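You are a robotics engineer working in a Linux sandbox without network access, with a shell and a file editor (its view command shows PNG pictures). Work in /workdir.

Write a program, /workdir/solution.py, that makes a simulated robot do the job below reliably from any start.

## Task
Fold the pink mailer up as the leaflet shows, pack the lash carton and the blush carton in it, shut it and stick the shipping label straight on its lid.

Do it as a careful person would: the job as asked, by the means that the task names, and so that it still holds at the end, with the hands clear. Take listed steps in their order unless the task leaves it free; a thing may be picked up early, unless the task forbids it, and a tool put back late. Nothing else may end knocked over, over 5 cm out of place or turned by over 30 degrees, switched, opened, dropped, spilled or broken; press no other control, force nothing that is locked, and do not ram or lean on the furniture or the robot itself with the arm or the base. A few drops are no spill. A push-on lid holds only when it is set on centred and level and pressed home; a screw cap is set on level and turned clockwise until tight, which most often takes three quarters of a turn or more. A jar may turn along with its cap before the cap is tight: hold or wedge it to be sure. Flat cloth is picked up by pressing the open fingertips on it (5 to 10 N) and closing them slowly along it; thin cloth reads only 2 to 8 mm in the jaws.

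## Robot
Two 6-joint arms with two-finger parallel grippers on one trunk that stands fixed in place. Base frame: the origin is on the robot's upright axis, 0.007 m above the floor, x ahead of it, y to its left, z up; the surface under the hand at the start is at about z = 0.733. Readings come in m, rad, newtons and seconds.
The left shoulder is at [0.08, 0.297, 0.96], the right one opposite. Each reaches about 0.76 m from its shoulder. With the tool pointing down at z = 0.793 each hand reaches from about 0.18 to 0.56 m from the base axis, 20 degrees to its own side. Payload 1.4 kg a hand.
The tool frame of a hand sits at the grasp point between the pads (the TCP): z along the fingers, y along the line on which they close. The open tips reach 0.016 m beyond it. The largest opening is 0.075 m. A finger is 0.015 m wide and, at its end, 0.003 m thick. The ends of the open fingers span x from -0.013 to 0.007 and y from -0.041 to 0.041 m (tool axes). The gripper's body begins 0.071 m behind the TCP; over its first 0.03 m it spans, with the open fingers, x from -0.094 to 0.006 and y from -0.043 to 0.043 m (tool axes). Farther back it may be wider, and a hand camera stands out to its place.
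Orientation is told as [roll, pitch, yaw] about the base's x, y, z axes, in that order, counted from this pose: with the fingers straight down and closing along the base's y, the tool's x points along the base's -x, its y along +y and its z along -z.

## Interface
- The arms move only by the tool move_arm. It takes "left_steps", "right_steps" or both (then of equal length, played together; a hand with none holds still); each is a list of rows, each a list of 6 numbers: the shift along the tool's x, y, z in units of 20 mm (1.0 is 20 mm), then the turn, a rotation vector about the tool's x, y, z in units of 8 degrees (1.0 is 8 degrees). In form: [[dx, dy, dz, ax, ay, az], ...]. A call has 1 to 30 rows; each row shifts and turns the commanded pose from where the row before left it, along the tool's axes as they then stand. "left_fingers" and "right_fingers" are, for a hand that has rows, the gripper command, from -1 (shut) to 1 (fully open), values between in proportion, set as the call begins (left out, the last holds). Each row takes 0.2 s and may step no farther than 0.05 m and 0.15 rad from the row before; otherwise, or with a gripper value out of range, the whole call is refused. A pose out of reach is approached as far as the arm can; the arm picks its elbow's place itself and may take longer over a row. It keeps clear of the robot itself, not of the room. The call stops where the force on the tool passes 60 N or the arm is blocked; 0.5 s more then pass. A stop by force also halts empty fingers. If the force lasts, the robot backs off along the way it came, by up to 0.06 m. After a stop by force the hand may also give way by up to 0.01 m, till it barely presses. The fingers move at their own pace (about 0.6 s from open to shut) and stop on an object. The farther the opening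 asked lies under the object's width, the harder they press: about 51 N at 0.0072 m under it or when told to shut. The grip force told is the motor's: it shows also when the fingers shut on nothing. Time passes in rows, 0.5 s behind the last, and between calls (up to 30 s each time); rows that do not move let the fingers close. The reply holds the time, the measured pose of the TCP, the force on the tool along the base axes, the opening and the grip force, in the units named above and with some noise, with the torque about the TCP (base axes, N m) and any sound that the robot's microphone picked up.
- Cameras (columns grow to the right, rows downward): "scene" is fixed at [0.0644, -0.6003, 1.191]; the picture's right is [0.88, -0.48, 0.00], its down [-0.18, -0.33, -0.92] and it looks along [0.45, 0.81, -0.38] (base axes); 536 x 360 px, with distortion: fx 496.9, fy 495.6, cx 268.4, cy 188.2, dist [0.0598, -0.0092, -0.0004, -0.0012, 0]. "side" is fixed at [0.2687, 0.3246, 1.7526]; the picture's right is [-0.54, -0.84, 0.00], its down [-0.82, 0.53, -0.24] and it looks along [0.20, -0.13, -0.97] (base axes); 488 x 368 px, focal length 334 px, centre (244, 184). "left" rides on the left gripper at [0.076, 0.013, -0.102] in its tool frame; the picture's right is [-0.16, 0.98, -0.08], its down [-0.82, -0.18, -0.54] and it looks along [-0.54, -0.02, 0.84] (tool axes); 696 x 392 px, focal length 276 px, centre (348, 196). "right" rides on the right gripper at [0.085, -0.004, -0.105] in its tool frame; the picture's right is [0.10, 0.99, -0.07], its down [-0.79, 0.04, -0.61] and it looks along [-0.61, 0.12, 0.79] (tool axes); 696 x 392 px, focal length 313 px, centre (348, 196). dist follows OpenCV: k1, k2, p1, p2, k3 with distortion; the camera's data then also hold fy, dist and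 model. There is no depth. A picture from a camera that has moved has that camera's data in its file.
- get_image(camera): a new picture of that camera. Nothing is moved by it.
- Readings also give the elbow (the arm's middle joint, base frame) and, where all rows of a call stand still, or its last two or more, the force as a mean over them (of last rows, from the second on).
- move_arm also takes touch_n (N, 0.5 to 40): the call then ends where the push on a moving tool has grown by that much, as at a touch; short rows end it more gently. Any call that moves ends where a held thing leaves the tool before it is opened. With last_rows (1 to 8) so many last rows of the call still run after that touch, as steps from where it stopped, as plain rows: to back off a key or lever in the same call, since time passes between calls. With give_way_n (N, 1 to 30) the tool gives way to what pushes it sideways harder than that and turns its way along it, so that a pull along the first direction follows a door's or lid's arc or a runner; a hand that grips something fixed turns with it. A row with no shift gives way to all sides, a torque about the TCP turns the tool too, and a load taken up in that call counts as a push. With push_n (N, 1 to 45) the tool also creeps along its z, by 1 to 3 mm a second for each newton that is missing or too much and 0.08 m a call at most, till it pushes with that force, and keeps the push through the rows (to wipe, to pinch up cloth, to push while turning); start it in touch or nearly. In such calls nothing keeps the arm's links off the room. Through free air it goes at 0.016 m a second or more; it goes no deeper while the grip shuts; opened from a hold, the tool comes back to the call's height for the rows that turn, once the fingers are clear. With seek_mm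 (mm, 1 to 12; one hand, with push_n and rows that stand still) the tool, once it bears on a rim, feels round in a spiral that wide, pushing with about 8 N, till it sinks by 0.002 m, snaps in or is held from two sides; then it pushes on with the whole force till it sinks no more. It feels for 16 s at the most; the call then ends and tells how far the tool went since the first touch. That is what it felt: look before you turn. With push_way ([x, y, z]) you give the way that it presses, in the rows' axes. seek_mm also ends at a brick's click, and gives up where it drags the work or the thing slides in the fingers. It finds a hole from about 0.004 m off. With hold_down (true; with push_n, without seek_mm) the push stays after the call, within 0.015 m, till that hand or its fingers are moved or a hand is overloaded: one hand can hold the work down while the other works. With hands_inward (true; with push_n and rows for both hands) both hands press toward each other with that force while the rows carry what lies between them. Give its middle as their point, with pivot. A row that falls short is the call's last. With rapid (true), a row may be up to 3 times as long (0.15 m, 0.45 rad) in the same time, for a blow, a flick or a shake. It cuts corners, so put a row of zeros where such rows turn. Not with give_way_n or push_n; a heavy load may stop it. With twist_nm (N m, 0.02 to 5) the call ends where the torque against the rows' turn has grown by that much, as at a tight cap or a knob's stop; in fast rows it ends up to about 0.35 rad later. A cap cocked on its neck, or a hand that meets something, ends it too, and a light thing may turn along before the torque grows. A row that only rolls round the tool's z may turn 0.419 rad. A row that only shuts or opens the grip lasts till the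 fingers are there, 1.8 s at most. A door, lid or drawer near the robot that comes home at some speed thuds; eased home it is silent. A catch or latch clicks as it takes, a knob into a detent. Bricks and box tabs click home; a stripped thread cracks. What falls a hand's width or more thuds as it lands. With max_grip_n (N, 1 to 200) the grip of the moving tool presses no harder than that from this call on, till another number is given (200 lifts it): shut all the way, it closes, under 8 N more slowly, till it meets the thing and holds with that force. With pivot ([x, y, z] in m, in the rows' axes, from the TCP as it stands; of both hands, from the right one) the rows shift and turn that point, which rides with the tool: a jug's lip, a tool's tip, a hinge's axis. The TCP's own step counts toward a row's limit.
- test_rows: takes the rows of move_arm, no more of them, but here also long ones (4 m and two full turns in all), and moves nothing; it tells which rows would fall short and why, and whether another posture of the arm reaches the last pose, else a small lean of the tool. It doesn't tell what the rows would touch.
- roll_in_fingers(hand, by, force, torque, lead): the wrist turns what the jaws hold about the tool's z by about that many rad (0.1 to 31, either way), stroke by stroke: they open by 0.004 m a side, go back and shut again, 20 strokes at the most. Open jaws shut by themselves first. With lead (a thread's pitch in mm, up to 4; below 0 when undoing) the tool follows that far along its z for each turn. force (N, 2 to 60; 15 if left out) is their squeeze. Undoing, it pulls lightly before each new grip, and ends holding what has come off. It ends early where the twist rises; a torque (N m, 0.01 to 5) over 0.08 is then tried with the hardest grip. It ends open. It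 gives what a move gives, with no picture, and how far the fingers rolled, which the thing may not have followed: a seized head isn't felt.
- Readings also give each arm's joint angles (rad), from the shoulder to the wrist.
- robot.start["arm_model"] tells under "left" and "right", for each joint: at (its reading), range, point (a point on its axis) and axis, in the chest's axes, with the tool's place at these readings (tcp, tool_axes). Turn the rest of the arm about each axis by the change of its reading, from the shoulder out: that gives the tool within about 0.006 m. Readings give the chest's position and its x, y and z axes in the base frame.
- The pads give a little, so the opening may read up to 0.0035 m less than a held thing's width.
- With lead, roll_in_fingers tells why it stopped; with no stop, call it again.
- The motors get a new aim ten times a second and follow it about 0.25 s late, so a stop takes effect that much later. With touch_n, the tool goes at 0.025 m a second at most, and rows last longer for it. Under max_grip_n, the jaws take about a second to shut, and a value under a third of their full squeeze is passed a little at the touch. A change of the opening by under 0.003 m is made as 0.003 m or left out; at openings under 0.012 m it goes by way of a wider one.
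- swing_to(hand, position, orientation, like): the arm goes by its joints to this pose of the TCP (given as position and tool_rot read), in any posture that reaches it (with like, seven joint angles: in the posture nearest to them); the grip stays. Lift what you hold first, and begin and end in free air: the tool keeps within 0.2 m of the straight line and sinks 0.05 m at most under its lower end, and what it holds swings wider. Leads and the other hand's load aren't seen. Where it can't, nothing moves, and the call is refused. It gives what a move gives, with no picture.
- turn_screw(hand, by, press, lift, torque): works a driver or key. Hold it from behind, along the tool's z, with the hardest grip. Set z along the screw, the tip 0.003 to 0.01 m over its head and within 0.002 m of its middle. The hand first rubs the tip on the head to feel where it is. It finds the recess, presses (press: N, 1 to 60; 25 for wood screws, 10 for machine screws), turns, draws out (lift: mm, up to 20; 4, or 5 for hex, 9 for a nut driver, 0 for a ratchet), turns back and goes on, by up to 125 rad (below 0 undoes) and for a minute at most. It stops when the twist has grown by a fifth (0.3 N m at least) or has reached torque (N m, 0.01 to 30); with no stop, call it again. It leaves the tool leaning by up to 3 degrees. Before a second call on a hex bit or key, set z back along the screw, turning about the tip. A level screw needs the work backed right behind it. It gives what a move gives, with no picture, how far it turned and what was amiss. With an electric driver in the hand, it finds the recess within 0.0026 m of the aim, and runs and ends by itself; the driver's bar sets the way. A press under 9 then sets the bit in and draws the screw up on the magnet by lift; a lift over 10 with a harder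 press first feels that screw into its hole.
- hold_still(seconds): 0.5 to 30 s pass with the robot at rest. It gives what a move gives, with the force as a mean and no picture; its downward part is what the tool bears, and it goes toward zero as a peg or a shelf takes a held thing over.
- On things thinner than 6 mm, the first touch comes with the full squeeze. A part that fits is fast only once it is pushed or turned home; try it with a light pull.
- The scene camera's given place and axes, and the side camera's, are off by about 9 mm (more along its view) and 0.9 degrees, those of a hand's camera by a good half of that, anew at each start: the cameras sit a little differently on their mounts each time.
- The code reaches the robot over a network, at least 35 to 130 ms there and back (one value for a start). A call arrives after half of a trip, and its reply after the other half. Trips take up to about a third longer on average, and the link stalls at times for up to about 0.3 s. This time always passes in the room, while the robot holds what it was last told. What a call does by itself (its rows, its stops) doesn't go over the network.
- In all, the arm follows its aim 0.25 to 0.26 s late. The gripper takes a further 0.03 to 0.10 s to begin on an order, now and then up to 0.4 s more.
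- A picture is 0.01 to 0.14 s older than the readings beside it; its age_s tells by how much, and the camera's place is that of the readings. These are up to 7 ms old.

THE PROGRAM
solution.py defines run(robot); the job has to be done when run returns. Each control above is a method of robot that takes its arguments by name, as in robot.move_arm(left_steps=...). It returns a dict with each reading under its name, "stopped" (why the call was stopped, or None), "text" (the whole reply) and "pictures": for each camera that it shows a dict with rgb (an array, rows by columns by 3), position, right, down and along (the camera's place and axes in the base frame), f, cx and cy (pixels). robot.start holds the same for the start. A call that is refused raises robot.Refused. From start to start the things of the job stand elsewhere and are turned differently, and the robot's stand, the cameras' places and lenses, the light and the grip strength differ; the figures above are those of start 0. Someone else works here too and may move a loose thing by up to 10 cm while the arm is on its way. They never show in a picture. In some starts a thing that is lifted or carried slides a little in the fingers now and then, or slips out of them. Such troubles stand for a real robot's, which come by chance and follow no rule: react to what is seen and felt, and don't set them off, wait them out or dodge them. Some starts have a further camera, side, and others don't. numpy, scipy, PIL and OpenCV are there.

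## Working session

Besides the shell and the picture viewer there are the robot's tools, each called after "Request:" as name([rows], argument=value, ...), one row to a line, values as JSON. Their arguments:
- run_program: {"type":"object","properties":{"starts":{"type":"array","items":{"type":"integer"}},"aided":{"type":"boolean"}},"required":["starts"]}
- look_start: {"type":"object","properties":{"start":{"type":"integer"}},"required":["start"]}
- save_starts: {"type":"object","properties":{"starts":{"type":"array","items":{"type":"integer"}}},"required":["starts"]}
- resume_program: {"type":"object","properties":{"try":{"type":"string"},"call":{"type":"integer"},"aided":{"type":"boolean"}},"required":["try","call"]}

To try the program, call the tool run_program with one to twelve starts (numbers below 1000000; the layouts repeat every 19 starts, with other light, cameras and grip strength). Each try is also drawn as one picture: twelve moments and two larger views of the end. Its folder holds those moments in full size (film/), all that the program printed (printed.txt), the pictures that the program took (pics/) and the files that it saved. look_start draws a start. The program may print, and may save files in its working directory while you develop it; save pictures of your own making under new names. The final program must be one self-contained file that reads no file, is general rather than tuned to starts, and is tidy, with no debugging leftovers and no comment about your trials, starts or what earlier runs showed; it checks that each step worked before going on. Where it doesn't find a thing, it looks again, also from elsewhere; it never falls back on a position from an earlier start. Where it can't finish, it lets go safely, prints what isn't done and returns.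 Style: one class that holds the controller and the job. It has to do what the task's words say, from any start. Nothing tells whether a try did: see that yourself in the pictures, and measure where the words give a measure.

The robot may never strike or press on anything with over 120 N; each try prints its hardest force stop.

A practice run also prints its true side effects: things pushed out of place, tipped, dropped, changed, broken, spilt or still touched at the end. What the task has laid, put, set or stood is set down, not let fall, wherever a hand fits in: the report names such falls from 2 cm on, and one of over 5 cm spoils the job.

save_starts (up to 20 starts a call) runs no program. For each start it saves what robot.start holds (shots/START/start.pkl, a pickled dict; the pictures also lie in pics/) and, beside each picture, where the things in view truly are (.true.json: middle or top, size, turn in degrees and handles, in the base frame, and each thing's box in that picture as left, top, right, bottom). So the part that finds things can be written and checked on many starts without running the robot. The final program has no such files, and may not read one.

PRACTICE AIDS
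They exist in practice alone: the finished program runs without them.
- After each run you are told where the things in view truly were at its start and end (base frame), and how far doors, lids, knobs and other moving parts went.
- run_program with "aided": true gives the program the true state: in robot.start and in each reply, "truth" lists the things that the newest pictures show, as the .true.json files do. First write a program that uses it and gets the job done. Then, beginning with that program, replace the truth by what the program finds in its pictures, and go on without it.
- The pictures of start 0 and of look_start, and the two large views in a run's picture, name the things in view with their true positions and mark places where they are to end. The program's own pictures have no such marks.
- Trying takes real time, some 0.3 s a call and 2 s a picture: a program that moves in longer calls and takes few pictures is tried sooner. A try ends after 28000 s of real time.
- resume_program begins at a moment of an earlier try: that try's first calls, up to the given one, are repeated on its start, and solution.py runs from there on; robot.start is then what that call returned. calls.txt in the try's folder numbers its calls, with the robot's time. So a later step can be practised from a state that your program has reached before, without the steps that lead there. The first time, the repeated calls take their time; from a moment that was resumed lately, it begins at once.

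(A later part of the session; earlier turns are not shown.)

```bash
cd /workdir && python3 - <<'E'
import re
s=open('src/e_fold.py').read()
a=s.index('    def clamp_ears'); b=s.index('    def roll_side')
new='''    def hold_front_wall(self, hand, x=-45, lean=22):
        point = lambda angle, up=0, press=0: self.on_front_wall(hand, angle, up, 0, x, lean, press)
        angle = self.angles["front"]
        self.move(fingers={hand: 44}, speed=200, **{hand: self.rise(hand, 85) + [point(angle, 60), point(angle)]})
        self.grip(hand); status(self, "pinch", hand)
        self.move(**{hand: [point(93, 0, 2), point(93, 0, 11)]}); status(self, "hold", hand)

    def clamp_ears(self, hand):
        """Ends with both ears of a side in that hand's jaws, which keeps the front and back walls upright."""
        helper = OTHER[hand]
        astride = lambda y, z, pull=0, press=0, x=-95: self.near(hand, (x, y, z), slant(40, 90), push=(0, -pull, -press))
        self.move(fingers={hand: 44}, **{hand: [self.shifted(hand, (0, 0, 0))] * 2 + [self.shifted(hand, (-40, -8, 55)), astride(-10, 85, x=-125)]})
        self.hold_front_wall(helper); relocate(self)
        self.move(speed=200, **{hand: [astride(-10, 85, x=-103), astride(22, 40, x=-103), astride(22, 12, x=-103)]}); self.settle(hand); status(self, "astride", hand); snap(self, "f l")
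        self.move(fingers={hand: 12}, **{hand: [astride(22, 12)] * 2}); self.settle(hand); status(self, "settled", hand)
        self.grip(hand, 8); status(self, "clamp", hand); snap(self, "l")
        self.move(**{hand: [astride(14, 8, 4, 3)] * 2}); status(self, "drag", hand)
        self.move(**{hand: [astride(12, 6, 7, 5)] * 2}); status(self, "drag", hand)
        self.move(**{hand: [astride(12, 6, 9, 8)] * 2}); status(self, "drag", hand); snap(self, "l")
        self.grip(hand); status(self, "hard", hand)
        self.move(fingers={helper: 30}, **{hand: [self.near(hand, self.place_of(hand), slant(40, 90), push=(0, 0, -14))],
                                           helper: [self.shifted(helper, (0, 0, 0))] * 2 + [self.shifted(helper, (-20, 0, 55))]}); status(self, "left", hand)

'''
open('src/e_fold.py','w').write(s[:a]+new+s[b:])
E
./m.sh rstart n=9 k=2; grep -n "^11[3-7]" runs/058_start9/calls.txt | cut -c1-100; tail -3 runs/058_start9/out.txt
```

```text
[3 181.6] pinch r[ 46 -55 28] F[ 1 -1 0] w0.7 box[-5 2 1] -0 tilt1 bw=69 fw=90 lbe=76 lfe=75 llw=5 rbe=78 rfe=78 row=21 | R.pad>front:36 R.fin>front:31
[4 182.7] hold r[ 45 -57 26] F[ 3 -3 10] w2.5 box[-7 -2 -0] 1 bw=69 fw=93 lbe=75 lfe=75 llw=5 rbe=78 rfe=77 row=14 | R.pad>front:15
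[5 182.7] seen box[-7 -2 -0] 1 bw=69 fw=93 lbe=75 lfe=75 llw=5 rbe=78 rfe=77 row=14 | 
[7 184.7] astride l[-104 22 12] F[-2 -1 2] w44.0  bw=69 fw=93 lbe=75 lfe=75 llw=5 rbe=78 rfe=78 row=13 | R.pad>front:13
[10 187.0] settled l[-95 22 11] F[-2 -0 0] w12.0 box[ 1 -1 -0] -0 bw=69 fw=93 lbe=83 lfe=83 llw=5 rbe=78 rfe=78 row=13 | R.pad>front:10 L.pad>left_front_ear:1 L.pad>left_back_ear:0
[11 188.3] clamp l[-93 22 11] F[-1 -0 0] w2.7 box[ 1 -1 -0] -0 bw=69 fw=93 lbe=90 lfe=90 llw=5 rbe=78 rfe=78 row=13 | R.pad>front:12 L.pad>left_front_ear:3 L.pad>left_back_ear:14
[12 189.2] drag l[-94 18 11] F[-1 6 5] w2.6 box[ 0 -2 -0] 1 bw=69 fw=93 lbe=90 lfe=90 llw=5 rbe=78 rfe=78 row=13 | R.pad>front:19 L.pad>left_front_ear:4 L.pad>left_back_ear:4
[13 190.1] drag l[-94 16 10] F[-1 7 8] w2.6 box[ 0 -3 -0] 1 bw=70 fw=93 lbe=90 lfe=90 llw=5 rbe=78 rfe=78 row=13 | R.pad>front:22 L.pad>left_front_ear:4 L.pad>left_back_ear:5
[14 191.0] drag l[-95 11 7] F[-1 8 12] w2.7 box[ 0 -6 -0] 2 bw=72 fw=93 lbe=90 lfe=89 llw=5 rbe=78 rfe=79 row=12 | R.pad>front:24 L.pad>left_front_ear:9 L.pad>left_back_ear:5 L.slider>left_front_ear:12
[15 191.9] hard l[-95 10 7] F[-1 8 13] w2.5 box[ 0 -6 -0] 2 bw=72 fw=93 lbe=90 lfe=89 llw=5 rbe=78 rfe=79 row=12 | R.pad>front:24 L.slider>left_front_ear:13 L.pad>left_front_ear:17 L.pad>left_back_ear:12
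[16 193.4] left l[-93 10 7] F[-1 2 17] w2.5 box[ 1 -8 -0] 1 bw=72 fw=93 lbe=90 lfe=90 llw=5 rbe=78 rfe=79 row=12 | L.slider>left_front_ear:18 L.pad>left_front_ear:14 L.pad>left_back_ear:11 L.tip>floor:0 L.tip>left_outer:1
[17 193.4] seen box[ 1 -8 -0] 1 bw=72 fw=93 lbe=90 lfe=90 llw=5 rbe=78 rfe=79 row=12 | 
[18 197.5] at r[218 -12 12] F[ 4 -1 3] w0.0 box[ 0 -1 -0] -1 bw=72 fw=93 lbe=90 lfe=90 llw=5 rbe=78 rfe=80 row=13 | L.slider>left_front_ear:18 L.pad>left_front_ear:13 L.pad>left_back_ear:12 R.fing>right_inner:2
[19 199.4] up r[102 -9 109] F[ 6 -2 -0] w0.0 box[ 1 -1 0] -1 bw=72 fw=93 lbe=90 lfe=90 llw=5 rbe=87 rfe=89 riw=4 row=83 rwt=14 | L.slider>left_front_ear:17 L.pad>left_front_ear:9 L.pad>left_back_ear:13 R.fing>right_inner:3 R.fin>r
[20 200.5] open r[118 -11 102] F[-3 2 1] w63.9 box[ 1 -2 -0] -1 bw=72 fw=93 lbe=90 lfe=90 llw=5 rbe=89 rfe=89 riw=5 row=90 rwt=15 | L.slider>left_front_ear:17 L.pad>left_front_ear:7 L.pad>left_back_ear:8 R.tip>right_inner:2
[21 201.4] 55 r[ 96 -11 88] F[ 7 -2 3] w63.9 box[ 1 -2 -0] -1 bw=72 fw=93 lbe=90 lfe=90 llw=5 rbe=94 rfe=90 riw=11 row=91 rwt=40 | L.slider>left_front_ear:17 L.pad>left_front_ear:11 L.pad>left_back_ear:13 R.tip>right_inner:4
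[22 202.5] 105 r[ 84 -11 65] F[ 4 -2 6] w58.0 box[ 1 -2 -0] -1 bw=72 fw=93 lbe=90 lfe=90 llw=5 rbe=98 rfe=89 riw=28 row=90 rwt=64 | L.slider>left_front_ear:17 L.pad>left_front_ear:7 L.pad>left_back_ear:11 R.tip>right_inner:11
[23 203.6] 46 r[77 -9 69] F[10 -6 12] w46.0 box[ 1 -2 -0] -1 bw=72 fw=93 lbe=90 lfe=90 llw=5 rbe=96 rfe=89 riw=29 row=89 rwt=66 | L.slider>left_front_ear:18 L.pad>left_front_ear:5 L.pad>left_back_ear:9 R.tip>right_inner:13 R.pad>r
[24 205.1] soft r[82 -6 70] F[-1 -3 15] w31.8 box[ 0 -1 -0] -0 bw=72 fw=93 lbe=90 lfe=90 llw=5 rbe=100 rfe=89 riw=28 row=90 rwt=65 | L.slider>left_front_ear:18 L.pad>left_front_ear:3 L.pad>left_back_ear:5 R.tip>right_top:11 R.pad>
[25 206.0] hard r[82 0 72] F[ 3 -4 15] w0.0  bw=72 fw=93 lbe=90 lfe=90 llw=5 rbe=102 rfe=90 riw=22 row=91 rwt=66 | L.slider>left_front_ear:18 L.pad>left_front_ear:14 L.pad>left_back_ear:13 R.tip>right_top:11 R.tip>right_inner:10
roll_side:776 <<lambda>:886 <experiment:892 ZeroDivisionError('division by zero')
took 4 s
113:113 209.9 s move_arm
114:114 213.5 s hold_still
115:115 216.3 s move_arm
116:116 217.3 s move_arm
117:117 217.4 s get_image
[113 217.3] seen box[-1 4 0] -1 bw=61 fw=91 lbe=70 lfe=86 rbe=75 rfe=86 row=31
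== state 113 rstart
command:356 <move:380 <right_lid:759 <<lambda>:882 <experiment:889 RuntimeError("the right hand can't reach [551. -31. 835.]")
```

```bash
cd /workdir && python3 - <<'E'
s=open('src/e_fold.py').read()
a=s.index('    def clamp_ears'); b=s.index('    def roll_side')
new='''    def clamp_ears(self, hand):
        """Holds the back wall upright by its ear."""
        def on_ear(wall, ear, back=0, pull=0, press=0):
            along = unit([0.93, -1, 0])
            tip, _ = self.near(hand, (-95 - 27, 56.5 + 42, CARD / 2) - back * along, along, (-1, 0, 0),
                               on=folded({"back": wall, "left back ear": ear})["left back ear"])
            return tip, self.box[:3, :3] @ [0, -pull, -press]
        wall, ear = self.angles["back"], self.angles[hand + " back ear"]
        self.move(fingers={hand: 44}, **{hand: [self.shifted(hand, (0, 0, 0))] * 2 + [self.shifted(hand, (-20, -8, 55))]}); status(self, "off", hand)
        self.move(fingers={hand: 44}, speed=200, **{hand: [on_ear(wall + 10, 85, 90), on_ear(wall, ear, 45), on_ear(wall, ear)]})
        self.grip(hand); status(self, "ear", hand)
        self.move(**{hand: [on_ear(94, 90, 0, 2, 2), on_ear(94, 90, 0, 2, 11)]}); status(self, "ear down", hand)

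'''
open('src/e_fold.py','w').write(s[:a]+new+s[b:])
E
./m.sh rstart n=9 k=2 | cut -c1-170; cat runs/059*/out.txt
```

```text
[1 175.0] off l[-22 -66 79] F[ 2 -0 -2] w44.0 box[-3 -3 -0] -1 bw=69 fw=80 lbe=76 lfe=76 llw=5 rbe=79 rfe=79 row=22 | 
[3 179.6] ear l[-103 46 51] F[-0 -2 1] w2.5 box[-1 1 1] -1 bw=67 fw=80 lbe=77 lfe=76 llw=4 rbe=78 rfe=78 row=21 | L.fin>left_wing:0 L.pad>left_back_ear:7
[4 181.5] ear down l[-98 27 41] F[-2 4 10] w2.5 box[ 2 15 -0] 7 bw=92 fw=79 lbe=84 lfe=75 llw=4 rbe=78 rfe=78 row=19 | L.pad>left_back_ear:12
[5 181.5] seen box[ 2 15 -0] 7 bw=92 fw=79 lbe=84 lfe=75 llw=4 rbe=78 rfe=78 row=19 | 
[6 184.2] at r[216 -12 26] F[ 3 -2 2] w0.0  bw=92 fw=79 lbe=84 lfe=75 llw=4 rbe=79 rfe=78 row=17 | L.pad>left_back_ear:11 R.fing>right_inner:1
[7 185.9] up r[126 -11 98] F[12 -6 1] w0.0 box[-21 -2 0] -1 tilt1 bw=93 fw=78 lbe=90 lfe=75 llw=4 rbe=88 rfe=80 riw=8 row=62 rwt=8 | L.pad>left_back_ear:30 R.fing>right_i
[8 187.0] open r[138 -16 89] F[2 1 1] w63.6 box[-39 -3 -0] -3 bw=94 fw=78 lbe=96 lfe=75 llw=4 rbe=88 rfe=79 riw=9 row=61 rwt=9 | L.pad>left_back_ear:30 R.fing>right_inner
[9 187.9] 55 r[128 -12 84] F[17 -7 8] w63.2 box[-49 -2 -0] -2 bw=94 fw=78 lbe=99 lfe=75 llw=4 rbe=88 rfe=79 riw=13 rlw=-3 row=56 rwt=14 | L.pad>left_back_ear:32 R.fing>ri
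[10 189.0] 105 r[130 -5 50] F[10 -4 6] w57.5 box[-51 -1 -0] -1 bw=95 fw=78 lbe=99 lfe=75 llw=4 rbe=87 rfe=79 riw=8 row=30 rwt=72 | L.pad>left_back_ear:34 R.fing>right_inn
[11 190.1] 46 r[126 9 48] F[17 -6 8] w45.4 box[-51 2 -0] 1 bw=95 fw=77 lbe=97 lfe=75 llw=4 l=-4 rbe=87 rfe=79 riw=10 row=27 rwt=79 | L.fin>lid:1 L.pad>left_back_ear:31 R.
[12 191.6] soft r[113 -0 33] F[-1 4 4] w0.0 box[-46 -2 -0] -0 bw=95 fw=77 lbe=96 lfe=75 llw=5 rbe=87 rfe=79 riw=9 row=24 rwt=82 | L.pad>left_back_ear:31 R.tip>right_top:5
[13 192.5] hard r[113 -1 32] F[1 2 5] w0.0 box[-45 -2 -0] -0 bw=95 fw=77 lbe=96 lfe=75 llw=5 rbe=88 rfe=79 riw=9 row=23 rwt=83 | R.slider>right_wing:1 L.pad>left_back_ear
roll_side:773 <<lambda>:883 <experiment:889 ZeroDivisionError('division by zero')
took 2 s
resumed /workdir/runs/058_start9/state_113_rstart.pkl
[115 221.6] ear r[100 54 52] F[-2 2 1] w2.1 box[0 0 0] -0 bw=59 fw=91 lbe=70 lfe=86 rbe=75 rfe=86 row=31
[116 223.6] ear down r[91 25 45] F[ 4 -2 4] w2.1 box[0 0 0] -0 bw=92 fw=91 lbe=70 lfe=86 rbe=89 rfe=86 row=31
[117 225.3] left r[96 27 81] F[ 4 -0 -1] w24.1 box[0 0 1] -0 bw=76 fw=91 lbe=70 lfe=86 rbe=76 rfe=86 row=31
[118 225.3] seen box[0 0 1] -0 bw=76 fw=91 lbe=70 lfe=86 rbe=76 rfe=86 row=31
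== state 118 rlid
[119 228.1] at r[204 -11 50] F[-0 -0 3] w0.0 box[0 0 0] 0 bw=76 fw=91 lbe=70 lfe=86 rbe=76 rfe=86 row=31
[120 229.7] up r[101 -13 106] F[ 4 -3 -1] w0.0 box[0 0 0] 0 bw=73 fw=91 lbe=70 lfe=86 rbe=88 rfe=89 riw=5 row=86 rwt=5
[121 230.9] open r[115 -13 102] F[-3 3 1] w64.4 box[0 0 1] 0 bw=73 fw=91 lbe=70 lfe=86 rbe=91 rfe=90 riw=8 row=90 rwt=13
[122 231.9] 55 r[ 93 -13 86] F[ 3 -2 3] w64.4 box[0 0 0] 0 bw=73 fw=91 lbe=70 lfe=86 rbe=94 rfe=90 riw=14 row=90 rwt=42
[123 233.1] 105 r[ 87 -12 60] F[ 1 -1 6] w58.2 box[0 0 0] 0 bw=73 fw=91 lbe=70 lfe=86 rbe=98 rfe=90 riw=59 row=90 rwt=53
[124 234.8] 46 r[ 73 -13 44] F[ 2 -1 4] w46.2 box[0 0 0] 0 bw=72 fw=91 lbe=70 lfe=86 rbe=89 rfe=89 riw=88 row=88 rwt=45
[125 236.5] soft r[ 78 -11 41] F[-6 2 4] w35.8 box[0 0 0] 0 bw=73 fw=91 lbe=70 lfe=86 rbe=89 rfe=90 riw=104 row=89 rwt=38
[126 237.7] hard r[ 83 -11 41] F[-5 1 7] w24.4 box[0 0 0] 0 bw=73 fw=91 lbe=70 lfe=86 rbe=90 rfe=90 riw=117 row=90 rwt=37
== state 126 pinched
roll_side:765 <<lambda>:875 <experiment:881 ZeroDivisionError('division by zero')
```

```bash
cd /workdir && python3 rep.py rstart n=9 k=2 nokeep=1 | sed -n 5,7p
```

```text
[6 184.2] at r[216 -12 26] F[ 3 -2 2] w0.0 box[-0 -0 0] 0 bw=92 fw=79 lbe=84 lfe=75 llw=4 rbe=79 rfe=78 row=17 | L.pad>left_back_ear:11 R.fing>right_inner:1
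[7 185.9] up r[126 -11 98] F[12 -6 1] w0.0 box[-21 -2 0] -1 tilt1 bw=93 fw=78 lbe=90 lfe=75 llw=4 rbe=88 rfe=80 riw=8 row=62 rwt=8 | L.pad>left_back_ear:30 R.fing>right_inner:10
[8 187.0] open r[138 -16 89] F[2 1 1] w63.6 box[-39 -3 -0] -3 bw=94 fw=78 lbe=96 lfe=75 llw=4 rbe=88 rfe=79 riw=9 row=61 rwt=9 | L.pad>left_back_ear:30 R.fing>right_inner:10
```

View /workdir/v/rep.png

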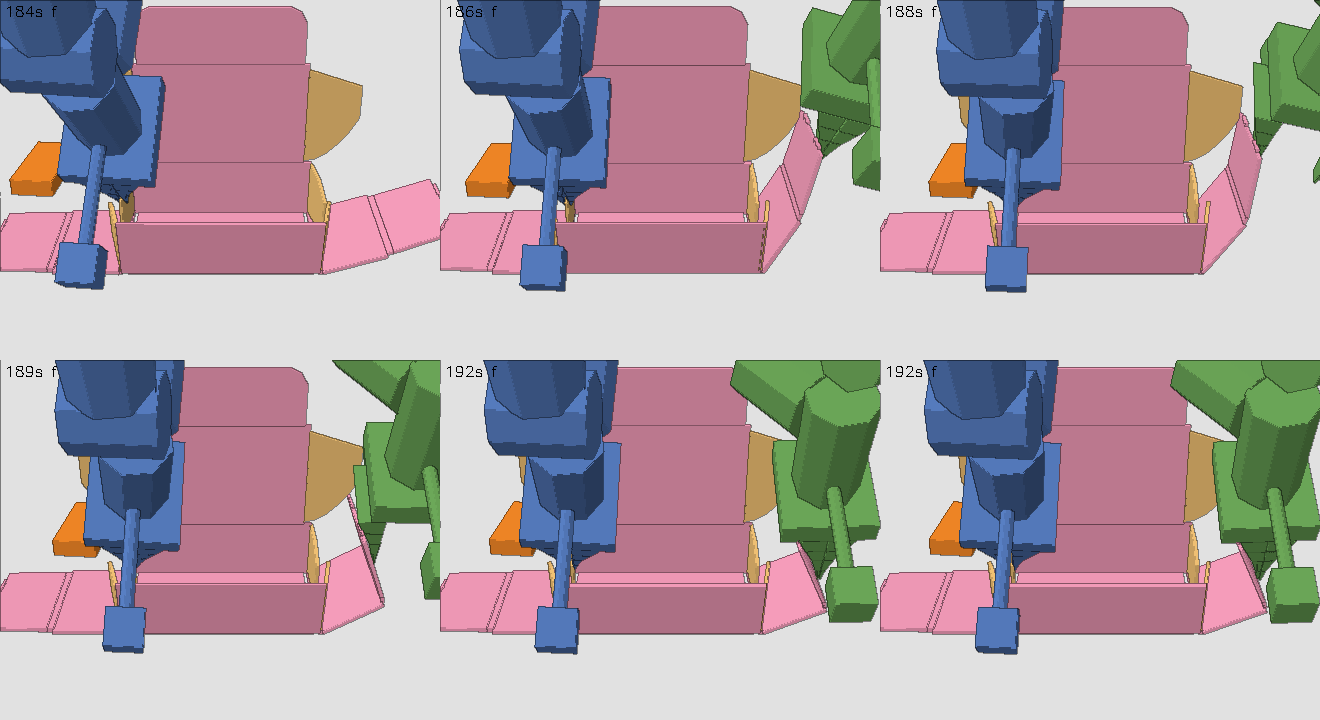

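Request:
resume_program(try="058_start9", call=116, aided=true)

```text
start 9: the program ran to its end; ended at 239 s after 13 calls; force stops 0; side effects: order box left back ear is still touched; order box right inner is still touched; picture: runs/060_start9/film.png
truly, at the start (base frame, m): pink mailer middle [0.439, 0.037, 0.74], turned -90.0 degrees; lash carton middle [0.579, 0.375, 0.748], turned 176.0 degrees; pink mailer inside top [0.443, 0.037, 0.742], turned -90.0 degrees; blush carton middle [0.628, 0.262, 0.748], turned -131.0 degrees; shipping label middle [0.562, -0.211, 0.814], turned -124.0 degrees; pink mailer right front ear middle [0.353, -0.083, 0.74], turned to -0.0 degrees (shut 90.0, open 0.0); pink mailer right outer wall middle [0.44, -0.093, 0.74], turned to -0.0 degrees (shut 90.0, open 0.0); pink mailer right wall top middle [0.44, -0.128, 0.74], turned to 0.0 degrees (shut 90.0, open 0.0); pink mailer right inner wall middle [0.44, -0.162, 0.74], turned to 0.0 degrees (shut 90.0, open 0.0); pink mailer front wall middle [0.352, 0.037, 0.74], turned to 0.0 degrees (shut 90.0, open 0.0); pink mailer right back ear middle [0.526, -0.083, 0.74], turned to 0.0 degrees (shut 90.0, open 0.0); pink mailer back wall middle [0.528, 0.037, 0.74], turned to -0.0 degrees (shut 90.0, open 0.0); pink mailer left front ear middle [0.353, 0.157, 0.74], turned to -0.0 degrees (shut 90.0, open 0.0); label feeder middle [0.596, -0.234, 0.776], turned -124.0 degrees; pink mailer left outer wall middle [0.439, 0.167, 0.74], turned to -0.0 degrees (shut 90.0, open 0.0); pink mailer right lid wing middle [0.614, -0.073, 0.74], turned to 0.0 degrees (shut 90.0, open 0.0)
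truly, at the end (base frame, m): pink mailer middle [0.459, 0.171, 0.74], turned -88.0 degrees; lash carton middle [0.579, 0.375, 0.748], turned 176.0 degrees; pink mailer inside top [0.463, 0.171, 0.742], turned -88.0 degrees; blush carton middle [0.628, 0.262, 0.748], turned -131.0 degrees; shipping label middle [0.562, -0.211, 0.814], turned -124.0 degrees; pink mailer left back ear middle [0.486, 0.267, 0.77], turned to 87.9 degrees (shut 90.0, open 0.0); pink mailer right front ear middle [0.423, 0.079, 0.775], turned to 99.2 degrees (shut 90.0, open 0.0); pink mailer right inner wall middle [0.463, 0.046, 0.752], turned to 14.4 degrees (shut 90.0, open 0.0); pink mailer right outer wall middle [0.463, 0.041, 0.74], turned to -0.0 degrees (shut 90.0, open 0.0); pink mailer left front ear middle [0.418, 0.266, 0.775], turned to 86.2 degrees (shut 90.0, open 0.0); pink mailer right wall top middle [0.463, 0.013, 0.742], turned to 151.2 degrees (shut 90.0, open 0.0); pink mailer left outer wall middle [0.455, 0.301, 0.741], turned to 0.0 degrees (shut 90.0, open 0.0); pink mailer left lid wing middle [0.505, 0.282, 0.859], turned to 6.5 degrees (shut 90.0, open 0.0); pink mailer right back ear middle [0.492, 0.082, 0.77], turned to 101.3 degrees (shut 90.0, open 0.0); pink mailer left wall top middle [0.454, 0.336, 0.741], turned to 1.0 degrees (shut 90.0, open 0.0); pink mailer back wall middle [0.514, 0.172, 0.772], turned to 92.4 degrees (shut 90.0, open 0.0)
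truly, parts that move: pink mailer right front ear turns from 90 (shut) to 0 (open) degrees: -0 at the start, -0 to 101.8 on the way, 99.2 at the end; pink mailer right outer wall turns from 90 (shut) to 0 (open) degrees: -0 at the start, -0 to 60.4 on the way, -0 at the end; pink mailer right wall top turns from 90 (shut) to 0 (open) degrees: 0 at the start, 0 to 153.6 on the way, 151.2 at the end; pink mailer right inner wall turns from 90 (shut) to 0 (open) degrees: 0 at the start, 0 to 20.4 on the way, 14.4 at the end; pink mailer front wall turns from 90 (shut) to 0 (open) degrees: 0 at the start, 0 to 90.9 on the way, 80.5 at the end; pink mailer right back ear turns from 90 (shut) to 0 (open) degrees: 0 at the start, 0 to 103.9 on the way, 101.3 at the end; pink mailer back wall turns from 90 (shut) to 0 (open) degrees: -0 at the start, -0 to 92.4 on the way, 92.4 at the end; pink mailer left front ear turns from 90 (shut) to 0 (open) degrees: -0 at the start, -0 to 86.3 on the way, 86.2 at the end
```

```bash
cd /workdir && ./last.sh
```

```text
## runs/060_start9
resumed /workdir/runs/058_start9/state_113_rstart.pkl
[114 219.1] off l[-34 -68 80] F[ 0 1 -1] w43.8 box[0 0 0] -0 bw=61 fw=81 lbe=70 lfe=86 llw=8 rbe=75 rfe=80
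[116 224.4] ear l[-105 56 53] F[ 1 -2 -0] w2.1 box[-3 -0 3] -1 tilt3 bw=61 fw=81 lbe=70 lfe=86 llw=6 rbe=75
[117 226.6] ear down l[-97 32 45] F[ 1 -2 11] w2.1 box[ 5 17 1] 7 bw=92 fw=80 lbe=82 lfe=86 llw=6 rbe=88
[118 226.6] seen box[ 5 17 1] 7 bw=92 fw=80 lbe=82 lfe=86 llw=6 rbe=88
== state 118 clamp
[119 229.7] at r[204 -14 50] F[ 1 -3 3] w0.0 box[0 0 1] 9 bw=92 lbe=82 lfe=86 llw=6 rfe=80 row=30
[120 231.3] up r[139 -14 91] F[13 -5 -0] w0.0 box[-15 1 1] 9 bw=92 lbe=84 lfe=86 llw=6 rfe=81 riw=9 row=60 rwt=9
[121 232.5] open r[152 -19 81] F[2 2 2] w63.7 box[-33 -1 0] 9 bw=92 lbe=88 lfe=86 llw=6 rfe=80 riw=14 row=56 rwt=14
[122 233.5] 55 r[150 -17 69] F[12 -3 4] w63.6 box[-37 -0 0] 10 bw=92 lbe=89 lfe=86 llw=6 rfe=80 riw=20 row=39 rwt=40
[123 234.7] 105 r[136 -18 42] F[ 9 -4 4] w57.1 box[-36 -0 0] 9 bw=92 lbe=89 lfe=86 llw=6 rbe=88 rfe=89 riw=15 row=17 rwt=119
[124 235.9] 46 r[113 -17 26] F[10 -3 3] w45.8 box[-34 -0 0] 9 bw=92 lbe=89 lfe=86 llw=6 rbe=102 rfe=100 riw=15 rwt=150
[125 237.5] soft r[106 -13 21] F[ 6 -3 2] w23.2 box[-28 -0 0] 9 bw=92 lbe=89 lfe=86 llw=6 rbe=104 rfe=102 riw=15 rwt=154
[126 238.5] hard r[102 -13 21] F[-1 -0 2] w0.0 box[-24 0 0] 9 bw=92 lbe=88 lfe=86 llw=6 rbe=101 rfe=99 riw=14 rwt=151
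== state 126 pinched
roll_side:773 <<lambda>:883 <experiment:889 ZeroDivisionError('division by zero')
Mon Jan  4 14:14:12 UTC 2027
```

```bash
cd /workdir && python3 - <<'E'
s=open('src/e_fold.py').read()
s=s.replace('''[on_ear(94, 90, 0, 2, 2), on_ear(94, 90, 0, 2, 11)]}); status(self, "ear down", hand)''','''[on_ear(84, ear, 0, 0, 3)] * 2}); status(self, "ear down", hand)
        self.move(**{hand: [(self.tip(hand), self.box[:3, :3] @ [0, 3, -12.5])] * 3}); status(self, "press", hand)''')
open('src/e_fold.py','w').write(s)
E
./m.sh rstart n=9 k=2 | cut -c1-190
```

```text
[1 175.0] off l[-22 -66 79] F[ 2 -0 -2] w44.0 box[-3 -3 -0] -1 bw=69 fw=80 lbe=76 lfe=76 llw=5 rbe=79 rfe=79 row=22 | 
[3 179.6] ear l[-103 46 51] F[-0 -2 1] w2.5 box[-1 1 1] -1 bw=67 fw=80 lbe=77 lfe=76 llw=4 rbe=78 rfe=78 row=21 | L.fin>left_wing:0 L.pad>left_back_ear:7
[4 180.9] ear down l[-101 37 46] F[0 4 2] w2.5 box[-0 3 -0] -2 bw=82 fw=79 lbe=78 lfe=75 llw=4 rbe=78 rfe=78 row=21 | L.pad>left_back_ear:12
[5 182.2] press l[-102 37 45] F[-0 -3 12] w2.5 box[-1 3 -0] -2 bw=82 fw=79 lbe=78 lfe=75 llw=4 rbe=78 rfe=78 row=21 | L.pad>left_back_ear:7 L.fin>left_wing:0
[6 182.2] seen box[-1 3 -0] -2 bw=82 fw=79 lbe=78 lfe=75 llw=4 rbe=78 rfe=78 row=21 | 
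[7 185.1] at r[212 -13 30] F[ 3 -1 3] w0.0  bw=83 fw=79 lbe=78 lfe=75 llw=4 rbe=78 rfe=78 row=22 | L.pad>left_back_ear:11 L.fin>left_wing:1 R.fing>right_inner:1
[8 186.8] up r[100 -14 108] F[ 7 -3 -0] w0.0 box[-2 -4 1] -2 tilt1 bw=83 fw=77 lbe=80 lfe=75 llw=4 rbe=88 rfe=88 riw=5 row=86 rwt=5 | L.fin>left_wing:1 L.pad>left_back_ear:19 R.fing>right_in
[9 187.9] open r[118 -18 98] F[-3 1 1] w63.9 box[-5 -7 1] -5 bw=84 fw=77 lbe=82 lfe=75 llw=4 rbe=90 rfe=90 riw=5 row=90 rwt=6 | L.fin>left_wing:1 L.pad>left_back_ear:12 R.tip>right_inner:3
[10 188.8] 55 r[ 97 -16 86] F[ 7 -2 3] w63.9 box[-6 -7 -0] -4 bw=84 fw=77 lbe=82 lfe=75 llw=4 rbe=90 rfe=92 riw=12 row=91 rwt=34 | L.fin>left_wing:1 L.pad>left_back_ear:14 R.tip>right_inner:
[11 189.9] 105 r[ 83 -14 64] F[ 4 -2 6] w58.0 box[-6 -7 -0] -4 bw=84 fw=78 lbe=82 lfe=75 llw=4 rbe=89 rfe=95 riw=24 row=90 rwt=70 | L.fin>left_wing:1 L.pad>left_back_ear:8 R.tip>right_inner:
[12 191.0] 46 r[ 78 -11 45] F[ 6 -2 4] w46.0 box[-6 -6 -0] -4 bw=84 fw=78 lbe=82 lfe=75 llw=3 l=-3 rbe=89 rfe=89 riw=58 row=87 rwt=72 | L.fin>left_wing:1 L.pad>left_back_ear:9 R.tip>right_in
[13 192.5] soft r[ 89 -12 36] F[-5 1 5] w10.7 box[-6 -6 -0] -4 bw=85 fw=79 lbe=82 lfe=75 llw=3 l=-3 rbe=89 rfe=90 riw=114 row=89 rwt=64 | L.fin>left_wing:1 L.pad>left_back_ear:9 R.pad>right_
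[14 193.4] hard r[92 -7 35] F[-2 0 5] w8.7 box[-3 -6 -0] -2 bw=84 fw=80 lbe=79 lfe=75 llw=3 l=-4 rbe=89 rfe=90 riw=114 row=89 rwt=66 | L.fin>left_wing:1 L.pad>left_back_ear:20 R.pad>right_ou
roll_side:774 <<lambda>:884 <experiment:890 ZeroDivisionError('division by zero')
took 2 s
```

Request:
resume_program(try="058_start9", call=116, aided=true)

```text
start 9: the program ran to its end; ended at 241 s after 14 calls; force stops 0; side effects: order box left back ear is still touched; order box right side is still touched; order box right inner is still touched; order box left dust is still touched; picture: runs/061_start9/film.png
truly, at the start (base frame, m): pink mailer middle [0.439, 0.037, 0.74], turned -90.0 degrees; lash carton middle [0.579, 0.375, 0.748], turned 176.0 degrees; pink mailer inside top [0.443, 0.037, 0.742], turned -90.0 degrees; blush carton middle [0.628, 0.262, 0.748], turned -131.0 degrees; shipping label middle [0.562, -0.211, 0.814], turned -124.0 degrees; pink mailer right front ear middle [0.353, -0.083, 0.74], turned to -0.0 degrees (shut 90.0, open 0.0); pink mailer right outer wall middle [0.44, -0.093, 0.74], turned to -0.0 degrees (shut 90.0, open 0.0); pink mailer right wall top middle [0.44, -0.128, 0.74], turned to 0.0 degrees (shut 90.0, open 0.0); pink mailer right inner wall middle [0.44, -0.162, 0.74], turned to 0.0 degrees (shut 90.0, open 0.0); pink mailer front wall middle [0.352, 0.037, 0.74], turned to 0.0 degrees (shut 90.0, open 0.0); pink mailer right back ear middle [0.526, -0.083, 0.74], turned to 0.0 degrees (shut 90.0, open 0.0); pink mailer back wall middle [0.528, 0.037, 0.74], turned to -0.0 degrees (shut 90.0, open 0.0); pink mailer left front ear middle [0.353, 0.157, 0.74], turned to -0.0 degrees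 (shut 90.0, open 0.0); label feeder middle [0.596, -0.234, 0.776], turned -124.0 degrees; pink mailer left outer wall middle [0.439, 0.167, 0.74], turned to -0.0 degrees (shut 90.0, open 0.0); pink mailer right lid wing middle [0.614, -0.073, 0.74], turned to 0.0 degrees (shut 90.0, open 0.0)
truly, at the end (base frame, m): pink mailer middle [0.443, 0.158, 0.741], turned -101.0 degrees; lash carton middle [0.59, 0.374, 0.748], turned 177.0 degrees; pink mailer inside top [0.447, 0.158, 0.742], turned -101.0 degrees; blush carton middle [0.628, 0.262, 0.748], turned -131.0 degrees; shipping label middle [0.562, -0.211, 0.814], turned -124.0 degrees; pink mailer right outer wall middle [0.425, 0.062, 0.772], turned to 90.0 degrees (shut 90.0, open 0.0); pink mailer right inner wall middle [0.426, 0.068, 0.775], turned to 112.3 degrees (shut 90.0, open 0.0); pink mailer right front ear middle [0.39, 0.072, 0.774], turned to 89.8 degrees (shut 90.0, open 0.0); pink mailer left back ear middle [0.497, 0.252, 0.773], turned to 75.1 degrees (shut 90.0, open 0.0); pink mailer right wall top middle [0.426, 0.065, 0.805], turned to 67.7 degrees (shut 90.0, open 0.0); pink mailer right back ear middle [0.46, 0.059, 0.773], turned to 89.6 degrees (shut 90.0, open 0.0); pink mailer left front ear middle [0.426, 0.26, 0.774], turned to 86.3 degrees (shut 90.0, open 0.0); pink mailer left lid wing middle [0.528, 0.255, 0.859], turned to 6.3 degrees (shut 90.0, open 0.0); pink mailer front wall middle [0.383, 0.17, 0.771], turned to 81.5 degrees (shut 90.0, open 0.0); pink mailer left inner wall middle [0.48, 0.354, 0.743], turned to 1.1 degrees (shut 90.0, open 0.0); pink mailer back wall middle [0.502, 0.147, 0.772], turned to 84.7 degrees (shut 90.0, open 0.0)
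truly, parts that move: pink mailer right front ear turns from 90 (shut) to 0 (open) degrees: -0 at the start, -0 to 98.7 on the way, 89.8 at the end; pink mailer right outer wall turns from 90 (shut) to 0 (open) degrees: -0 at the start, -0 to 90.4 on the way, 90 at the end; pink mailer right wall top turns from 90 (shut) to 0 (open) degrees: 0 at the start, 0 to 73.1 on the way, 67.7 at the end; pink mailer right inner wall turns from 90 (shut) to 0 (open) degrees: 0 at the start, 0 to 112.3 on the way, 112.3 at the end; pink mailer front wall turns from 90 (shut) to 0 (open) degrees: 0 at the start, 0 to 90.9 on the way, 81.5 at the end; pink mailer right back ear turns from 90 (shut) to 0 (open) degrees: 0 at the start, 0 to 90.1 on the way, 89.6 at the end; pink mailer back wall turns from 90 (shut) to 0 (open) degrees: -0 at the start, -0 to 84.7 on the way, 84.7 at the end; pink mailer left front ear turns from 90 (shut) to 0 (open) degrees: -0 at the start, -0 to 86.3 on the way, 86.3 at the end
```

```bash
cd /workdir && ./last.sh
```

```text
## runs/061_start9
resumed /workdir/runs/058_start9/state_113_rstart.pkl
[114 219.1] off l[-34 -68 80] F[ 0 1 -1] w43.8 box[0 0 0] -0 bw=61 fw=81 lbe=70 lfe=86 llw=8 rbe=75 rfe=80
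[116 224.5] ear l[-104 58 54] F[ 1 -0 0] w2.0 box[-3 -0 3] -1 tilt2 bw=61 fw=81 lbe=71 lfe=86 llw=7 rbe=75
[117 226.1] ear down l[-103 42 50] F[-0 1 3] w2.0 box[-3 2 0] -3 bw=82 fw=81 lbe=73 lfe=86 llw=7 rbe=75
[118 227.5] press l[-104 47 50] F[-0 -3 11] w2.0 box[-4 6 1] -4 bw=83 fw=80 lbe=74 lfe=86 llw=7 rbe=75
[119 227.5] seen box[-4 6 1] -4 bw=83 fw=80 lbe=74 lfe=86 llw=7 rbe=75 rfe=80
== state 119 clamp
[120 230.6] at r[204 -12 50] F[ 2 -1 1] w0.0 box[0 0 1] -0 bw=84 lbe=74 lfe=86 llw=7 rfe=80 row=31
[121 232.2] up r[102 -12 108] F[ 6 -4 -0] w0.0 box[-1 -2 1] -1 lbe=75 lfe=86 llw=7 rbe=89 rfe=88 riw=5 row=85 rwt=5
[122 233.4] open r[118 -15 101] F[-3 2 1] w63.3 box[-4 -6 1] -4 bw=84 lbe=77 lfe=86 llw=7 rbe=90 rfe=90 riw=6 row=90 rwt=7
[123 234.6] 55 r[ 94 -16 88] F[ 7 -4 2] w63.3 box[-4 -6 1] -4 bw=84 lbe=77 lfe=86 llw=7 rbe=90 rfe=92 riw=14 row=90 rwt=37
[124 235.7] 105 r[ 84 -13 62] F[2 0 6] w58.2 box[-4 -6 0] -4 bw=84 lbe=77 lfe=86 llw=7 rbe=90 rfe=99 riw=33 row=90 rwt=73
[125 236.9] 46 r[ 75 -14 35] F[2 1 3] w46.3 box[-3 -5 0] -4 bw=84 fw=80 lbe=77 lfe=86 llw=7 rbe=89 rfe=89 riw=73 row=88 rwt=71
[126 240.1] soft r[ 87 -12 22] F[-2 0 -0] w9.9 box[-3 -2 1] -3 fw=81 lbe=75 lfe=86 llw=6 rbe=90 rfe=90 riw=111 row=90 rwt=68
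[127 241.1] hard r[ 88 -11 22] F[-2 2 -0] w8.7 box[-2 -2 0] -2 fw=82 lbe=75 lfe=86 llw=6 rbe=90 rfe=90 riw=112 row=90 rwt=68
== state 127 pinched
roll_side:774 <<lambda>:884 <experiment:890 ZeroDivisionError('division by zero')
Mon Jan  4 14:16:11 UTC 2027
```

```bash
cd /workdir && cat > dev/e15.py <<'E'
def relocate(j):
    j.look('side'); status(j,'seen'); j.box=j.gauge@true_box(j.robot.T); j.box[2,3]=j.table; j.angles=true_angles(j.robot.T)
def experiment(j,tag):
    relocate(j); h='right'
    j.box=j.box@pose((carry(invert(j.box),j.tip(h)[:3,3])[0]-94.8,0,0))
    at=lambda y,z,press=0,pitch=38: j.near(h,(-94.8,y,z),slant(pitch,90),push=(0,0,-press))
    j.move(fingers={h:13},**{h:[at(-11,22,0,29)]*2}); status(j,'loose',h)
    j.move(speed=60,**{h:[at(12,22),at(12,14)]}); status(j,'low',h)
    for p in (8,16,28):
        j.move(**{h:[at(12,12,p)]*2}); status(j,p,h); j.look('scene'); status(j,'')
    j.grip(h); status(j,'grip',h)
    j.move(fingers={h:13},**{h:[at(12,12,28)]*2}); status(j,'loose',h)
    j.grip(h); status(j,'grip',h); keep(j,'pressed')
    j.move(fingers={h:30},**{h:[at(12,12,15)]*2}); status(j,'open',h)
    j.move(**{h:[at(12,30)]*2}); status(j,'up',h); j.look('right'); j.look('left'); status(j,'')
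E
./build.sh dev/e15.py; tail -2 runs/061_start9/calls.txt
```

```text
129 240.1 s move_arm
130 241.1 s move_arm
```

Request:
resume_program(try="061_start9", call=130, aided=true)

```text
start 9: the program ran to its end; ended at 254 s after 16 calls; force stops 0; side effects: order box left back ear is still touched; order box left dust is still touched; picture: runs/062_start9/film.png
truly, at the start (base frame, m): pink mailer middle [0.439, 0.037, 0.74], turned -90.0 degrees; lash carton middle [0.579, 0.375, 0.748], turned 176.0 degrees; pink mailer inside top [0.443, 0.037, 0.742], turned -90.0 degrees; blush carton middle [0.628, 0.262, 0.748], turned -131.0 degrees; shipping label middle [0.562, -0.211, 0.814], turned -124.0 degrees; pink mailer right front ear middle [0.353, -0.083, 0.74], turned to -0.0 degrees (shut 90.0, open 0.0); pink mailer right outer wall middle [0.44, -0.093, 0.74], turned to -0.0 degrees (shut 90.0, open 0.0); pink mailer right wall top middle [0.44, -0.128, 0.74], turned to 0.0 degrees (shut 90.0, open 0.0); pink mailer right inner wall middle [0.44, -0.162, 0.74], turned to 0.0 degrees (shut 90.0, open 0.0); pink mailer front wall middle [0.352, 0.037, 0.74], turned to 0.0 degrees (shut 90.0, open 0.0); pink mailer right back ear middle [0.526, -0.083, 0.74], turned to 0.0 degrees (shut 90.0, open 0.0); pink mailer back wall middle [0.528, 0.037, 0.74], turned to -0.0 degrees (shut 90.0, open 0.0); pink mailer left front ear middle [0.353, 0.157, 0.74], turned to -0.0 degrees (shut 90.0, open 0.0); label feeder middle [0.596, -0.234, 0.776], turned -124.0 degrees; pink mailer left outer wall middle [0.439, 0.167, 0.74], turned to -0.0 degrees (shut 90.0, open 0.0); pink mailer right lid wing middle [0.614, -0.073, 0.74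], turned to 0.0 degrees (shut 90.0, open 0.0)
truly, at the end (base frame, m): pink mailer middle [0.449, 0.155, 0.741], turned -97.0 degrees; lash carton middle [0.59, 0.374, 0.748], turned 177.0 degrees; pink mailer inside top [0.453, 0.154, 0.742], turned -97.0 degrees; blush carton middle [0.628, 0.262, 0.748], turned -131.0 degrees; shipping label middle [0.562, -0.211, 0.814], turned -124.0 degrees; pink mailer right outer wall middle [0.437, 0.057, 0.772], turned to 89.8 degrees (shut 90.0, open 0.0); pink mailer right inner wall middle [0.437, 0.064, 0.775], turned to 108.9 degrees (shut 90.0, open 0.0); pink mailer right front ear middle [0.402, 0.065, 0.774], turned to 89.5 degrees (shut 90.0, open 0.0); pink mailer left back ear middle [0.498, 0.252, 0.773], turned to 72.1 degrees (shut 90.0, open 0.0); pink mailer right wall top middle [0.437, 0.06, 0.805], turned to 70.1 degrees (shut 90.0, open 0.0); pink mailer right back ear middle [0.471, 0.056, 0.773], turned to 89.5 degrees (shut 90.0, open 0.0); pink mailer left front ear middle [0.426, 0.255, 0.774], turned to 86.2 degrees (shut 90.0, open 0.0); pink mailer left outer wall middle [0.466, 0.284, 0.741], turned to 0.5 degrees (shut 90.0, open 0.0); pink mailer left lid wing middle [0.528, 0.255, 0.859], turned to 5.6 degrees (shut 90.0, open 0.0); pink mailer left wall top middle [0.47, 0.318, 0.741], turned to 1.0 degrees (shut 90.0, open 0.0); pink mailer front wall middle [0.389, 0.162, 0.771], turned to 82.5 degrees (shut 90.0, open 0.0)
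truly, parts that move: pink mailer right front ear turns from 90 (shut) to 0 (open) degrees: -0 at the start, -0 to 98.7 on the way, 89.5 at the end; pink mailer right outer wall turns from 90 (shut) to 0 (open) degrees: -0 at the start, -0 to 90.4 on the way, 89.8 at the end; pink mailer right wall top turns from 90 (shut) to 0 (open) degrees: 0 at the start, 0 to 73.1 on the way, 70.1 at the end; pink mailer right inner wall turns from 90 (shut) to 0 (open) degrees: 0 at the start, 0 to 112.3 on the way, 108.9 at the end; pink mailer front wall turns from 90 (shut) to 0 (open) degrees: 0 at the start, 0 to 90.9 on the way, 82.5 at the end; pink mailer right back ear turns from 90 (shut) to 0 (open) degrees: 0 at the start, 0 to 90.1 on the way, 89.5 at the end; pink mailer back wall turns from 90 (shut) to 0 (open) degrees: -0 at the start, -0 to 84.9 on the way, 84.9 at the end; pink mailer left front ear turns from 90 (shut) to 0 (open) degrees: -0 at the start, -0 to 86.3 on the way, 86.2 at the end
```

```bash
cd /workdir && ./last.sh
```

```text
## runs/062_start9
resumed /workdir/runs/061_start9/state_127_pinched.pkl
[128 241.1] seen box[-2 -2 1] -2 fw=82 lbe=75 lfe=86 llw=6 rbe=90 rfe=90 riw=112 row=90
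[129 242.2] loose r[93 -8 23] F[ 3 -1 -0] w12.9 box[ 5 -0 1] 0 fw=82 lbe=75 lfe=86 llw=6 rbe=90 rfe=90 riw=111 row=90
[130 243.4] low r[98 9 18] F[ 1 -1 1] w13.0 box[6 6 1] 4 fw=82 lbe=72 lfe=86 llw=6 rbe=90 rfe=90 riw=111 row=90
[131 244.6] 8 r[96 9 14] F[-0 -1 10] w13.2 box[6 6 0] 4 fw=82 lbe=72 lfe=86 llw=6 rbe=90 rfe=90 riw=110 row=90
[132 244.6] box[6 6 0] 4 fw=82 lbe=72 lfe=86 llw=6 rbe=90 rfe=90 riw=110 row=90 rwt=67
[133 245.9] 16 r[93 8 14] F[-4 0 18] w12.9 box[6 6 0] 4 fw=82 lbe=72 lfe=86 llw=6 rbe=90 rfe=90 riw=107 row=90 rwt=70
[134 245.9] box[6 6 0] 4 fw=82 lbe=72 lfe=86 llw=6 rbe=90 rfe=90 riw=107 row=90 rwt=70
[135 247.2] 28 r[94 4 8] F[ 3 -2 30] w13.2 box[6 6 0] 4 fw=82 lbe=72 lfe=86 llw=6 rbe=90 rfe=90 riw=107 row=90 rwt=70
[136 247.2] box[6 6 0] 4 fw=82 lbe=72 lfe=86 llw=6 rbe=90 rfe=90 riw=107 row=90 rwt=70
[137 248.4] grip r[97 5 8] F[ 5 -4 30] w9.0 box[6 6 0] 4 fw=82 lbe=72 lfe=86 llw=6 rbe=90 rfe=90 riw=111 row=90 rwt=69
[138 249.6] loose r[98 5 7] F[ 3 -3 30] w12.7 box[6 6 0] 4 fw=83 lbe=72 lfe=86 llw=6 rbe=90 rfe=90 riw=108 row=90 rwt=72
[139 250.8] grip r[96 5 7] F[ 4 -2 31] w8.8 box[6 6 0] 3 fw=83 lbe=72 lfe=86 llw=6 rbe=90 rfe=90 riw=108 row=90 rwt=72
== state 139 pressed
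[140 252.2] open r[106 8 13] F[ 6 -4 20] w29.3 box[6 6 0] 3 lbe=72 lfe=86 llw=6 rbe=90 rfe=90 riw=108 row=90 rwt=72
[141 253.7] up r[101 11 19] F[ 0 -1 -0] w29.8 box[6 6 1] 4 fw=82 lbe=72 lfe=86 llw=6 rbe=90 rfe=90 riw=109 row=90 rwt=70
[143 253.7] box[6 6 1] 4 fw=82 lbe=72 lfe=86 llw=6 rbe=90 rfe=90 riw=109 row=90 rwt=70
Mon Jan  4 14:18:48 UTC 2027
```

```bash
cd /workdir && python3 - <<'E'
import pickle
for r in ('061','062'):
    L=pickle.load(open(f'runs/{r}_start9/log.pkl','rb'))
    ks=set()
    for n,k,q,s in L: ks|=set(q)
    print(ks)
    print([l for n,k,q,s in L for l in q['text'].split('\n') if not l.startswith(('left_','right_','chest','time'))])
E
ls runs/062_start9 runs/062_start9/pics runs/062_start9/film; python3 mont.py v/a.png 2 696 runs/062_start9/pics/*right.png $(ls runs/062_start9/film/* | tail -1)
```

```text
{'left_torque', 'left_position', 'truth', "right joints allow a turn about the tool's z of", 'left_elbow', 'taken', 'time', 'n', 'pictures', "left joints allow a turn about the tool's z of", 'right_torque', 'stopped', 'left_wrist_force', 'right_elbow', 'right_finger_force', 'arm_model', 'right_mean force', 'right_joint angles', 'left_mean force', 'chest axes', 'left_tool_rot', 'text', 'chest position', 'right_gripper_width', 'right_wrist_force', 'left_gripper_width', 'right_tool_rot', 'left_finger_force', 'left_joint angles', 'right_position'}
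["left joints allow a turn about the tool's z of: [0.349, -3.84]", "left joints allow a turn about the tool's z of: [0.349, -3.84]", "left joints allow a turn about the tool's z of: [1.745, -2.443]", "left joints allow a turn about the tool's z of: [1.745, -2.443]", "left joints allow a turn about the tool's z of: [1.745, -2.443]", "left joints allow a turn about the tool's z of: [1.745, -2.443]", 'taken', "left joints allow a turn about the tool's z of: [1.745, -2.443]", "right joints allow a turn about the tool's z of: [1.047, -3.142]", "left joints allow a turn about the tool's z of: [1.745, -2.443]", "right joints allow a turn about the tool's z of: [1.047, -3.142]", "left joints allow a turn about the tool's z of: [1.745, -2.443]", "right joints allow a turn about the tool's z of: [1.047, -3.142]", "left joints allow a turn about the tool's z of: [1.745, -2.443]", "right joints allow a turn about the tool's z of: [1.047, -3.142]", "left joints allow a turn about the tool's z of: [1.745, -2.443]", "right joints allow a turn about the tool's z of: [1.047, -3.142]", "left joints allow a turn about the tool's z of: [1.745, -2.443]", "right joints allow a turn about the tool's z of: [1.047, -3.142]", "left joints allow a turn about the tool's z of: [1.745, -2.443]", "right joints allow a turn about the tool's z of: [1.047, -3.142]", "left joints allow a turn about the tool's z of: [1.745, -2.443]", "right joints allow a turn about the tool's z of: [1.047, -3.142]"]
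{'left_torque', 'left_position', 'truth', "right joints allow a turn about the tool's z of", 'left_elbow', 'taken', 'time', 'n', 'pictures', "left joints allow a turn about the tool's z of", 'right_torque', 'stopped', 'left_wrist_force', 'right_elbow', 'right_finger_force', 'arm_model', 'right_mean force', 'right_joint angles', 'left_mean force', 'chest axes', 'left_tool_rot', 'text', 'chest position', 'right_gripper_width', 'right_wrist_force', 'left_gripper_width', 'right_tool_rot', 'left_finger_force', 'left_joint angles', 'right_position'}
["left joints allow a turn about the tool's z of: [1.745, -2.443]", "right joints allow a turn about the tool's z of: [1.047, -3.142]", 'taken', "left joints allow a turn about the tool's z of: [1.745, -2.443]", "right joints allow a turn about the tool's z of: [0.873, -3.142]", "left joints allow a turn about the tool's z of: [1.745, -2.443]", "right joints allow a turn about the tool's z of: [1.047, -3.142]", "left joints allow a turn about the tool's z of: [1.745, -2.443]", "right joints allow a turn about the tool's z of: [1.047, -3.142]", 'taken', "left joints allow a turn about the tool's z of: [1.745, -2.443]", "right joints allow a turn about the tool's z of: [0.873, -3.142]", 'taken', "left joints allow a turn about the tool's z of: [1.745, -2.443]", "right joints allow a turn about the tool's z of: [0.873, -3.142]", 'taken', "left joints allow a turn about the tool's z of: [1.745, -2.443]", "right joints allow a turn about the tool's z of: [0.873, -3.142]", "left joints allow a turn about the tool's z of: [1.745, -2.443]", "right joints allow a turn about the tool's z of: [0.873, -3.142]", "left joints allow a turn about the tool's z of: [1.745, -2.443]", "right joints allow a turn about the tool's z of: [0.873, -3.142]",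 "left joints allow a turn about the tool's z of: [1.745, -2.443]", "right joints allow a turn about the tool's z of: [1.047, -3.142]", "left joints allow a turn about the tool's z of: [1.745, -2.443]", "right joints allow a turn about the tool's z of: [1.047, -3.142]", 'taken', 'taken']
runs/062_start9:
calls.txt
film
film.png
log.pkl
out.txt
pics
printed.txt
solution.py
state_139_pressed.pkl

runs/062_start9/film:
00_216s.png
01_231s.png
02_231s.png
03_243s.png
04_243s.png
05_245s.png
06_245s.png
07_246s.png
08_246s.png
09_247s.png
10_247s.png
11_254s.png

runs/062_start9/pics:
172_side.json
172_side.png
177_scene.json
177_scene.png
179_scene.json
179_scene.png
181_scene.json
181_scene.png
187_right.json
187_right.png
188_left.json
188_left.png
```

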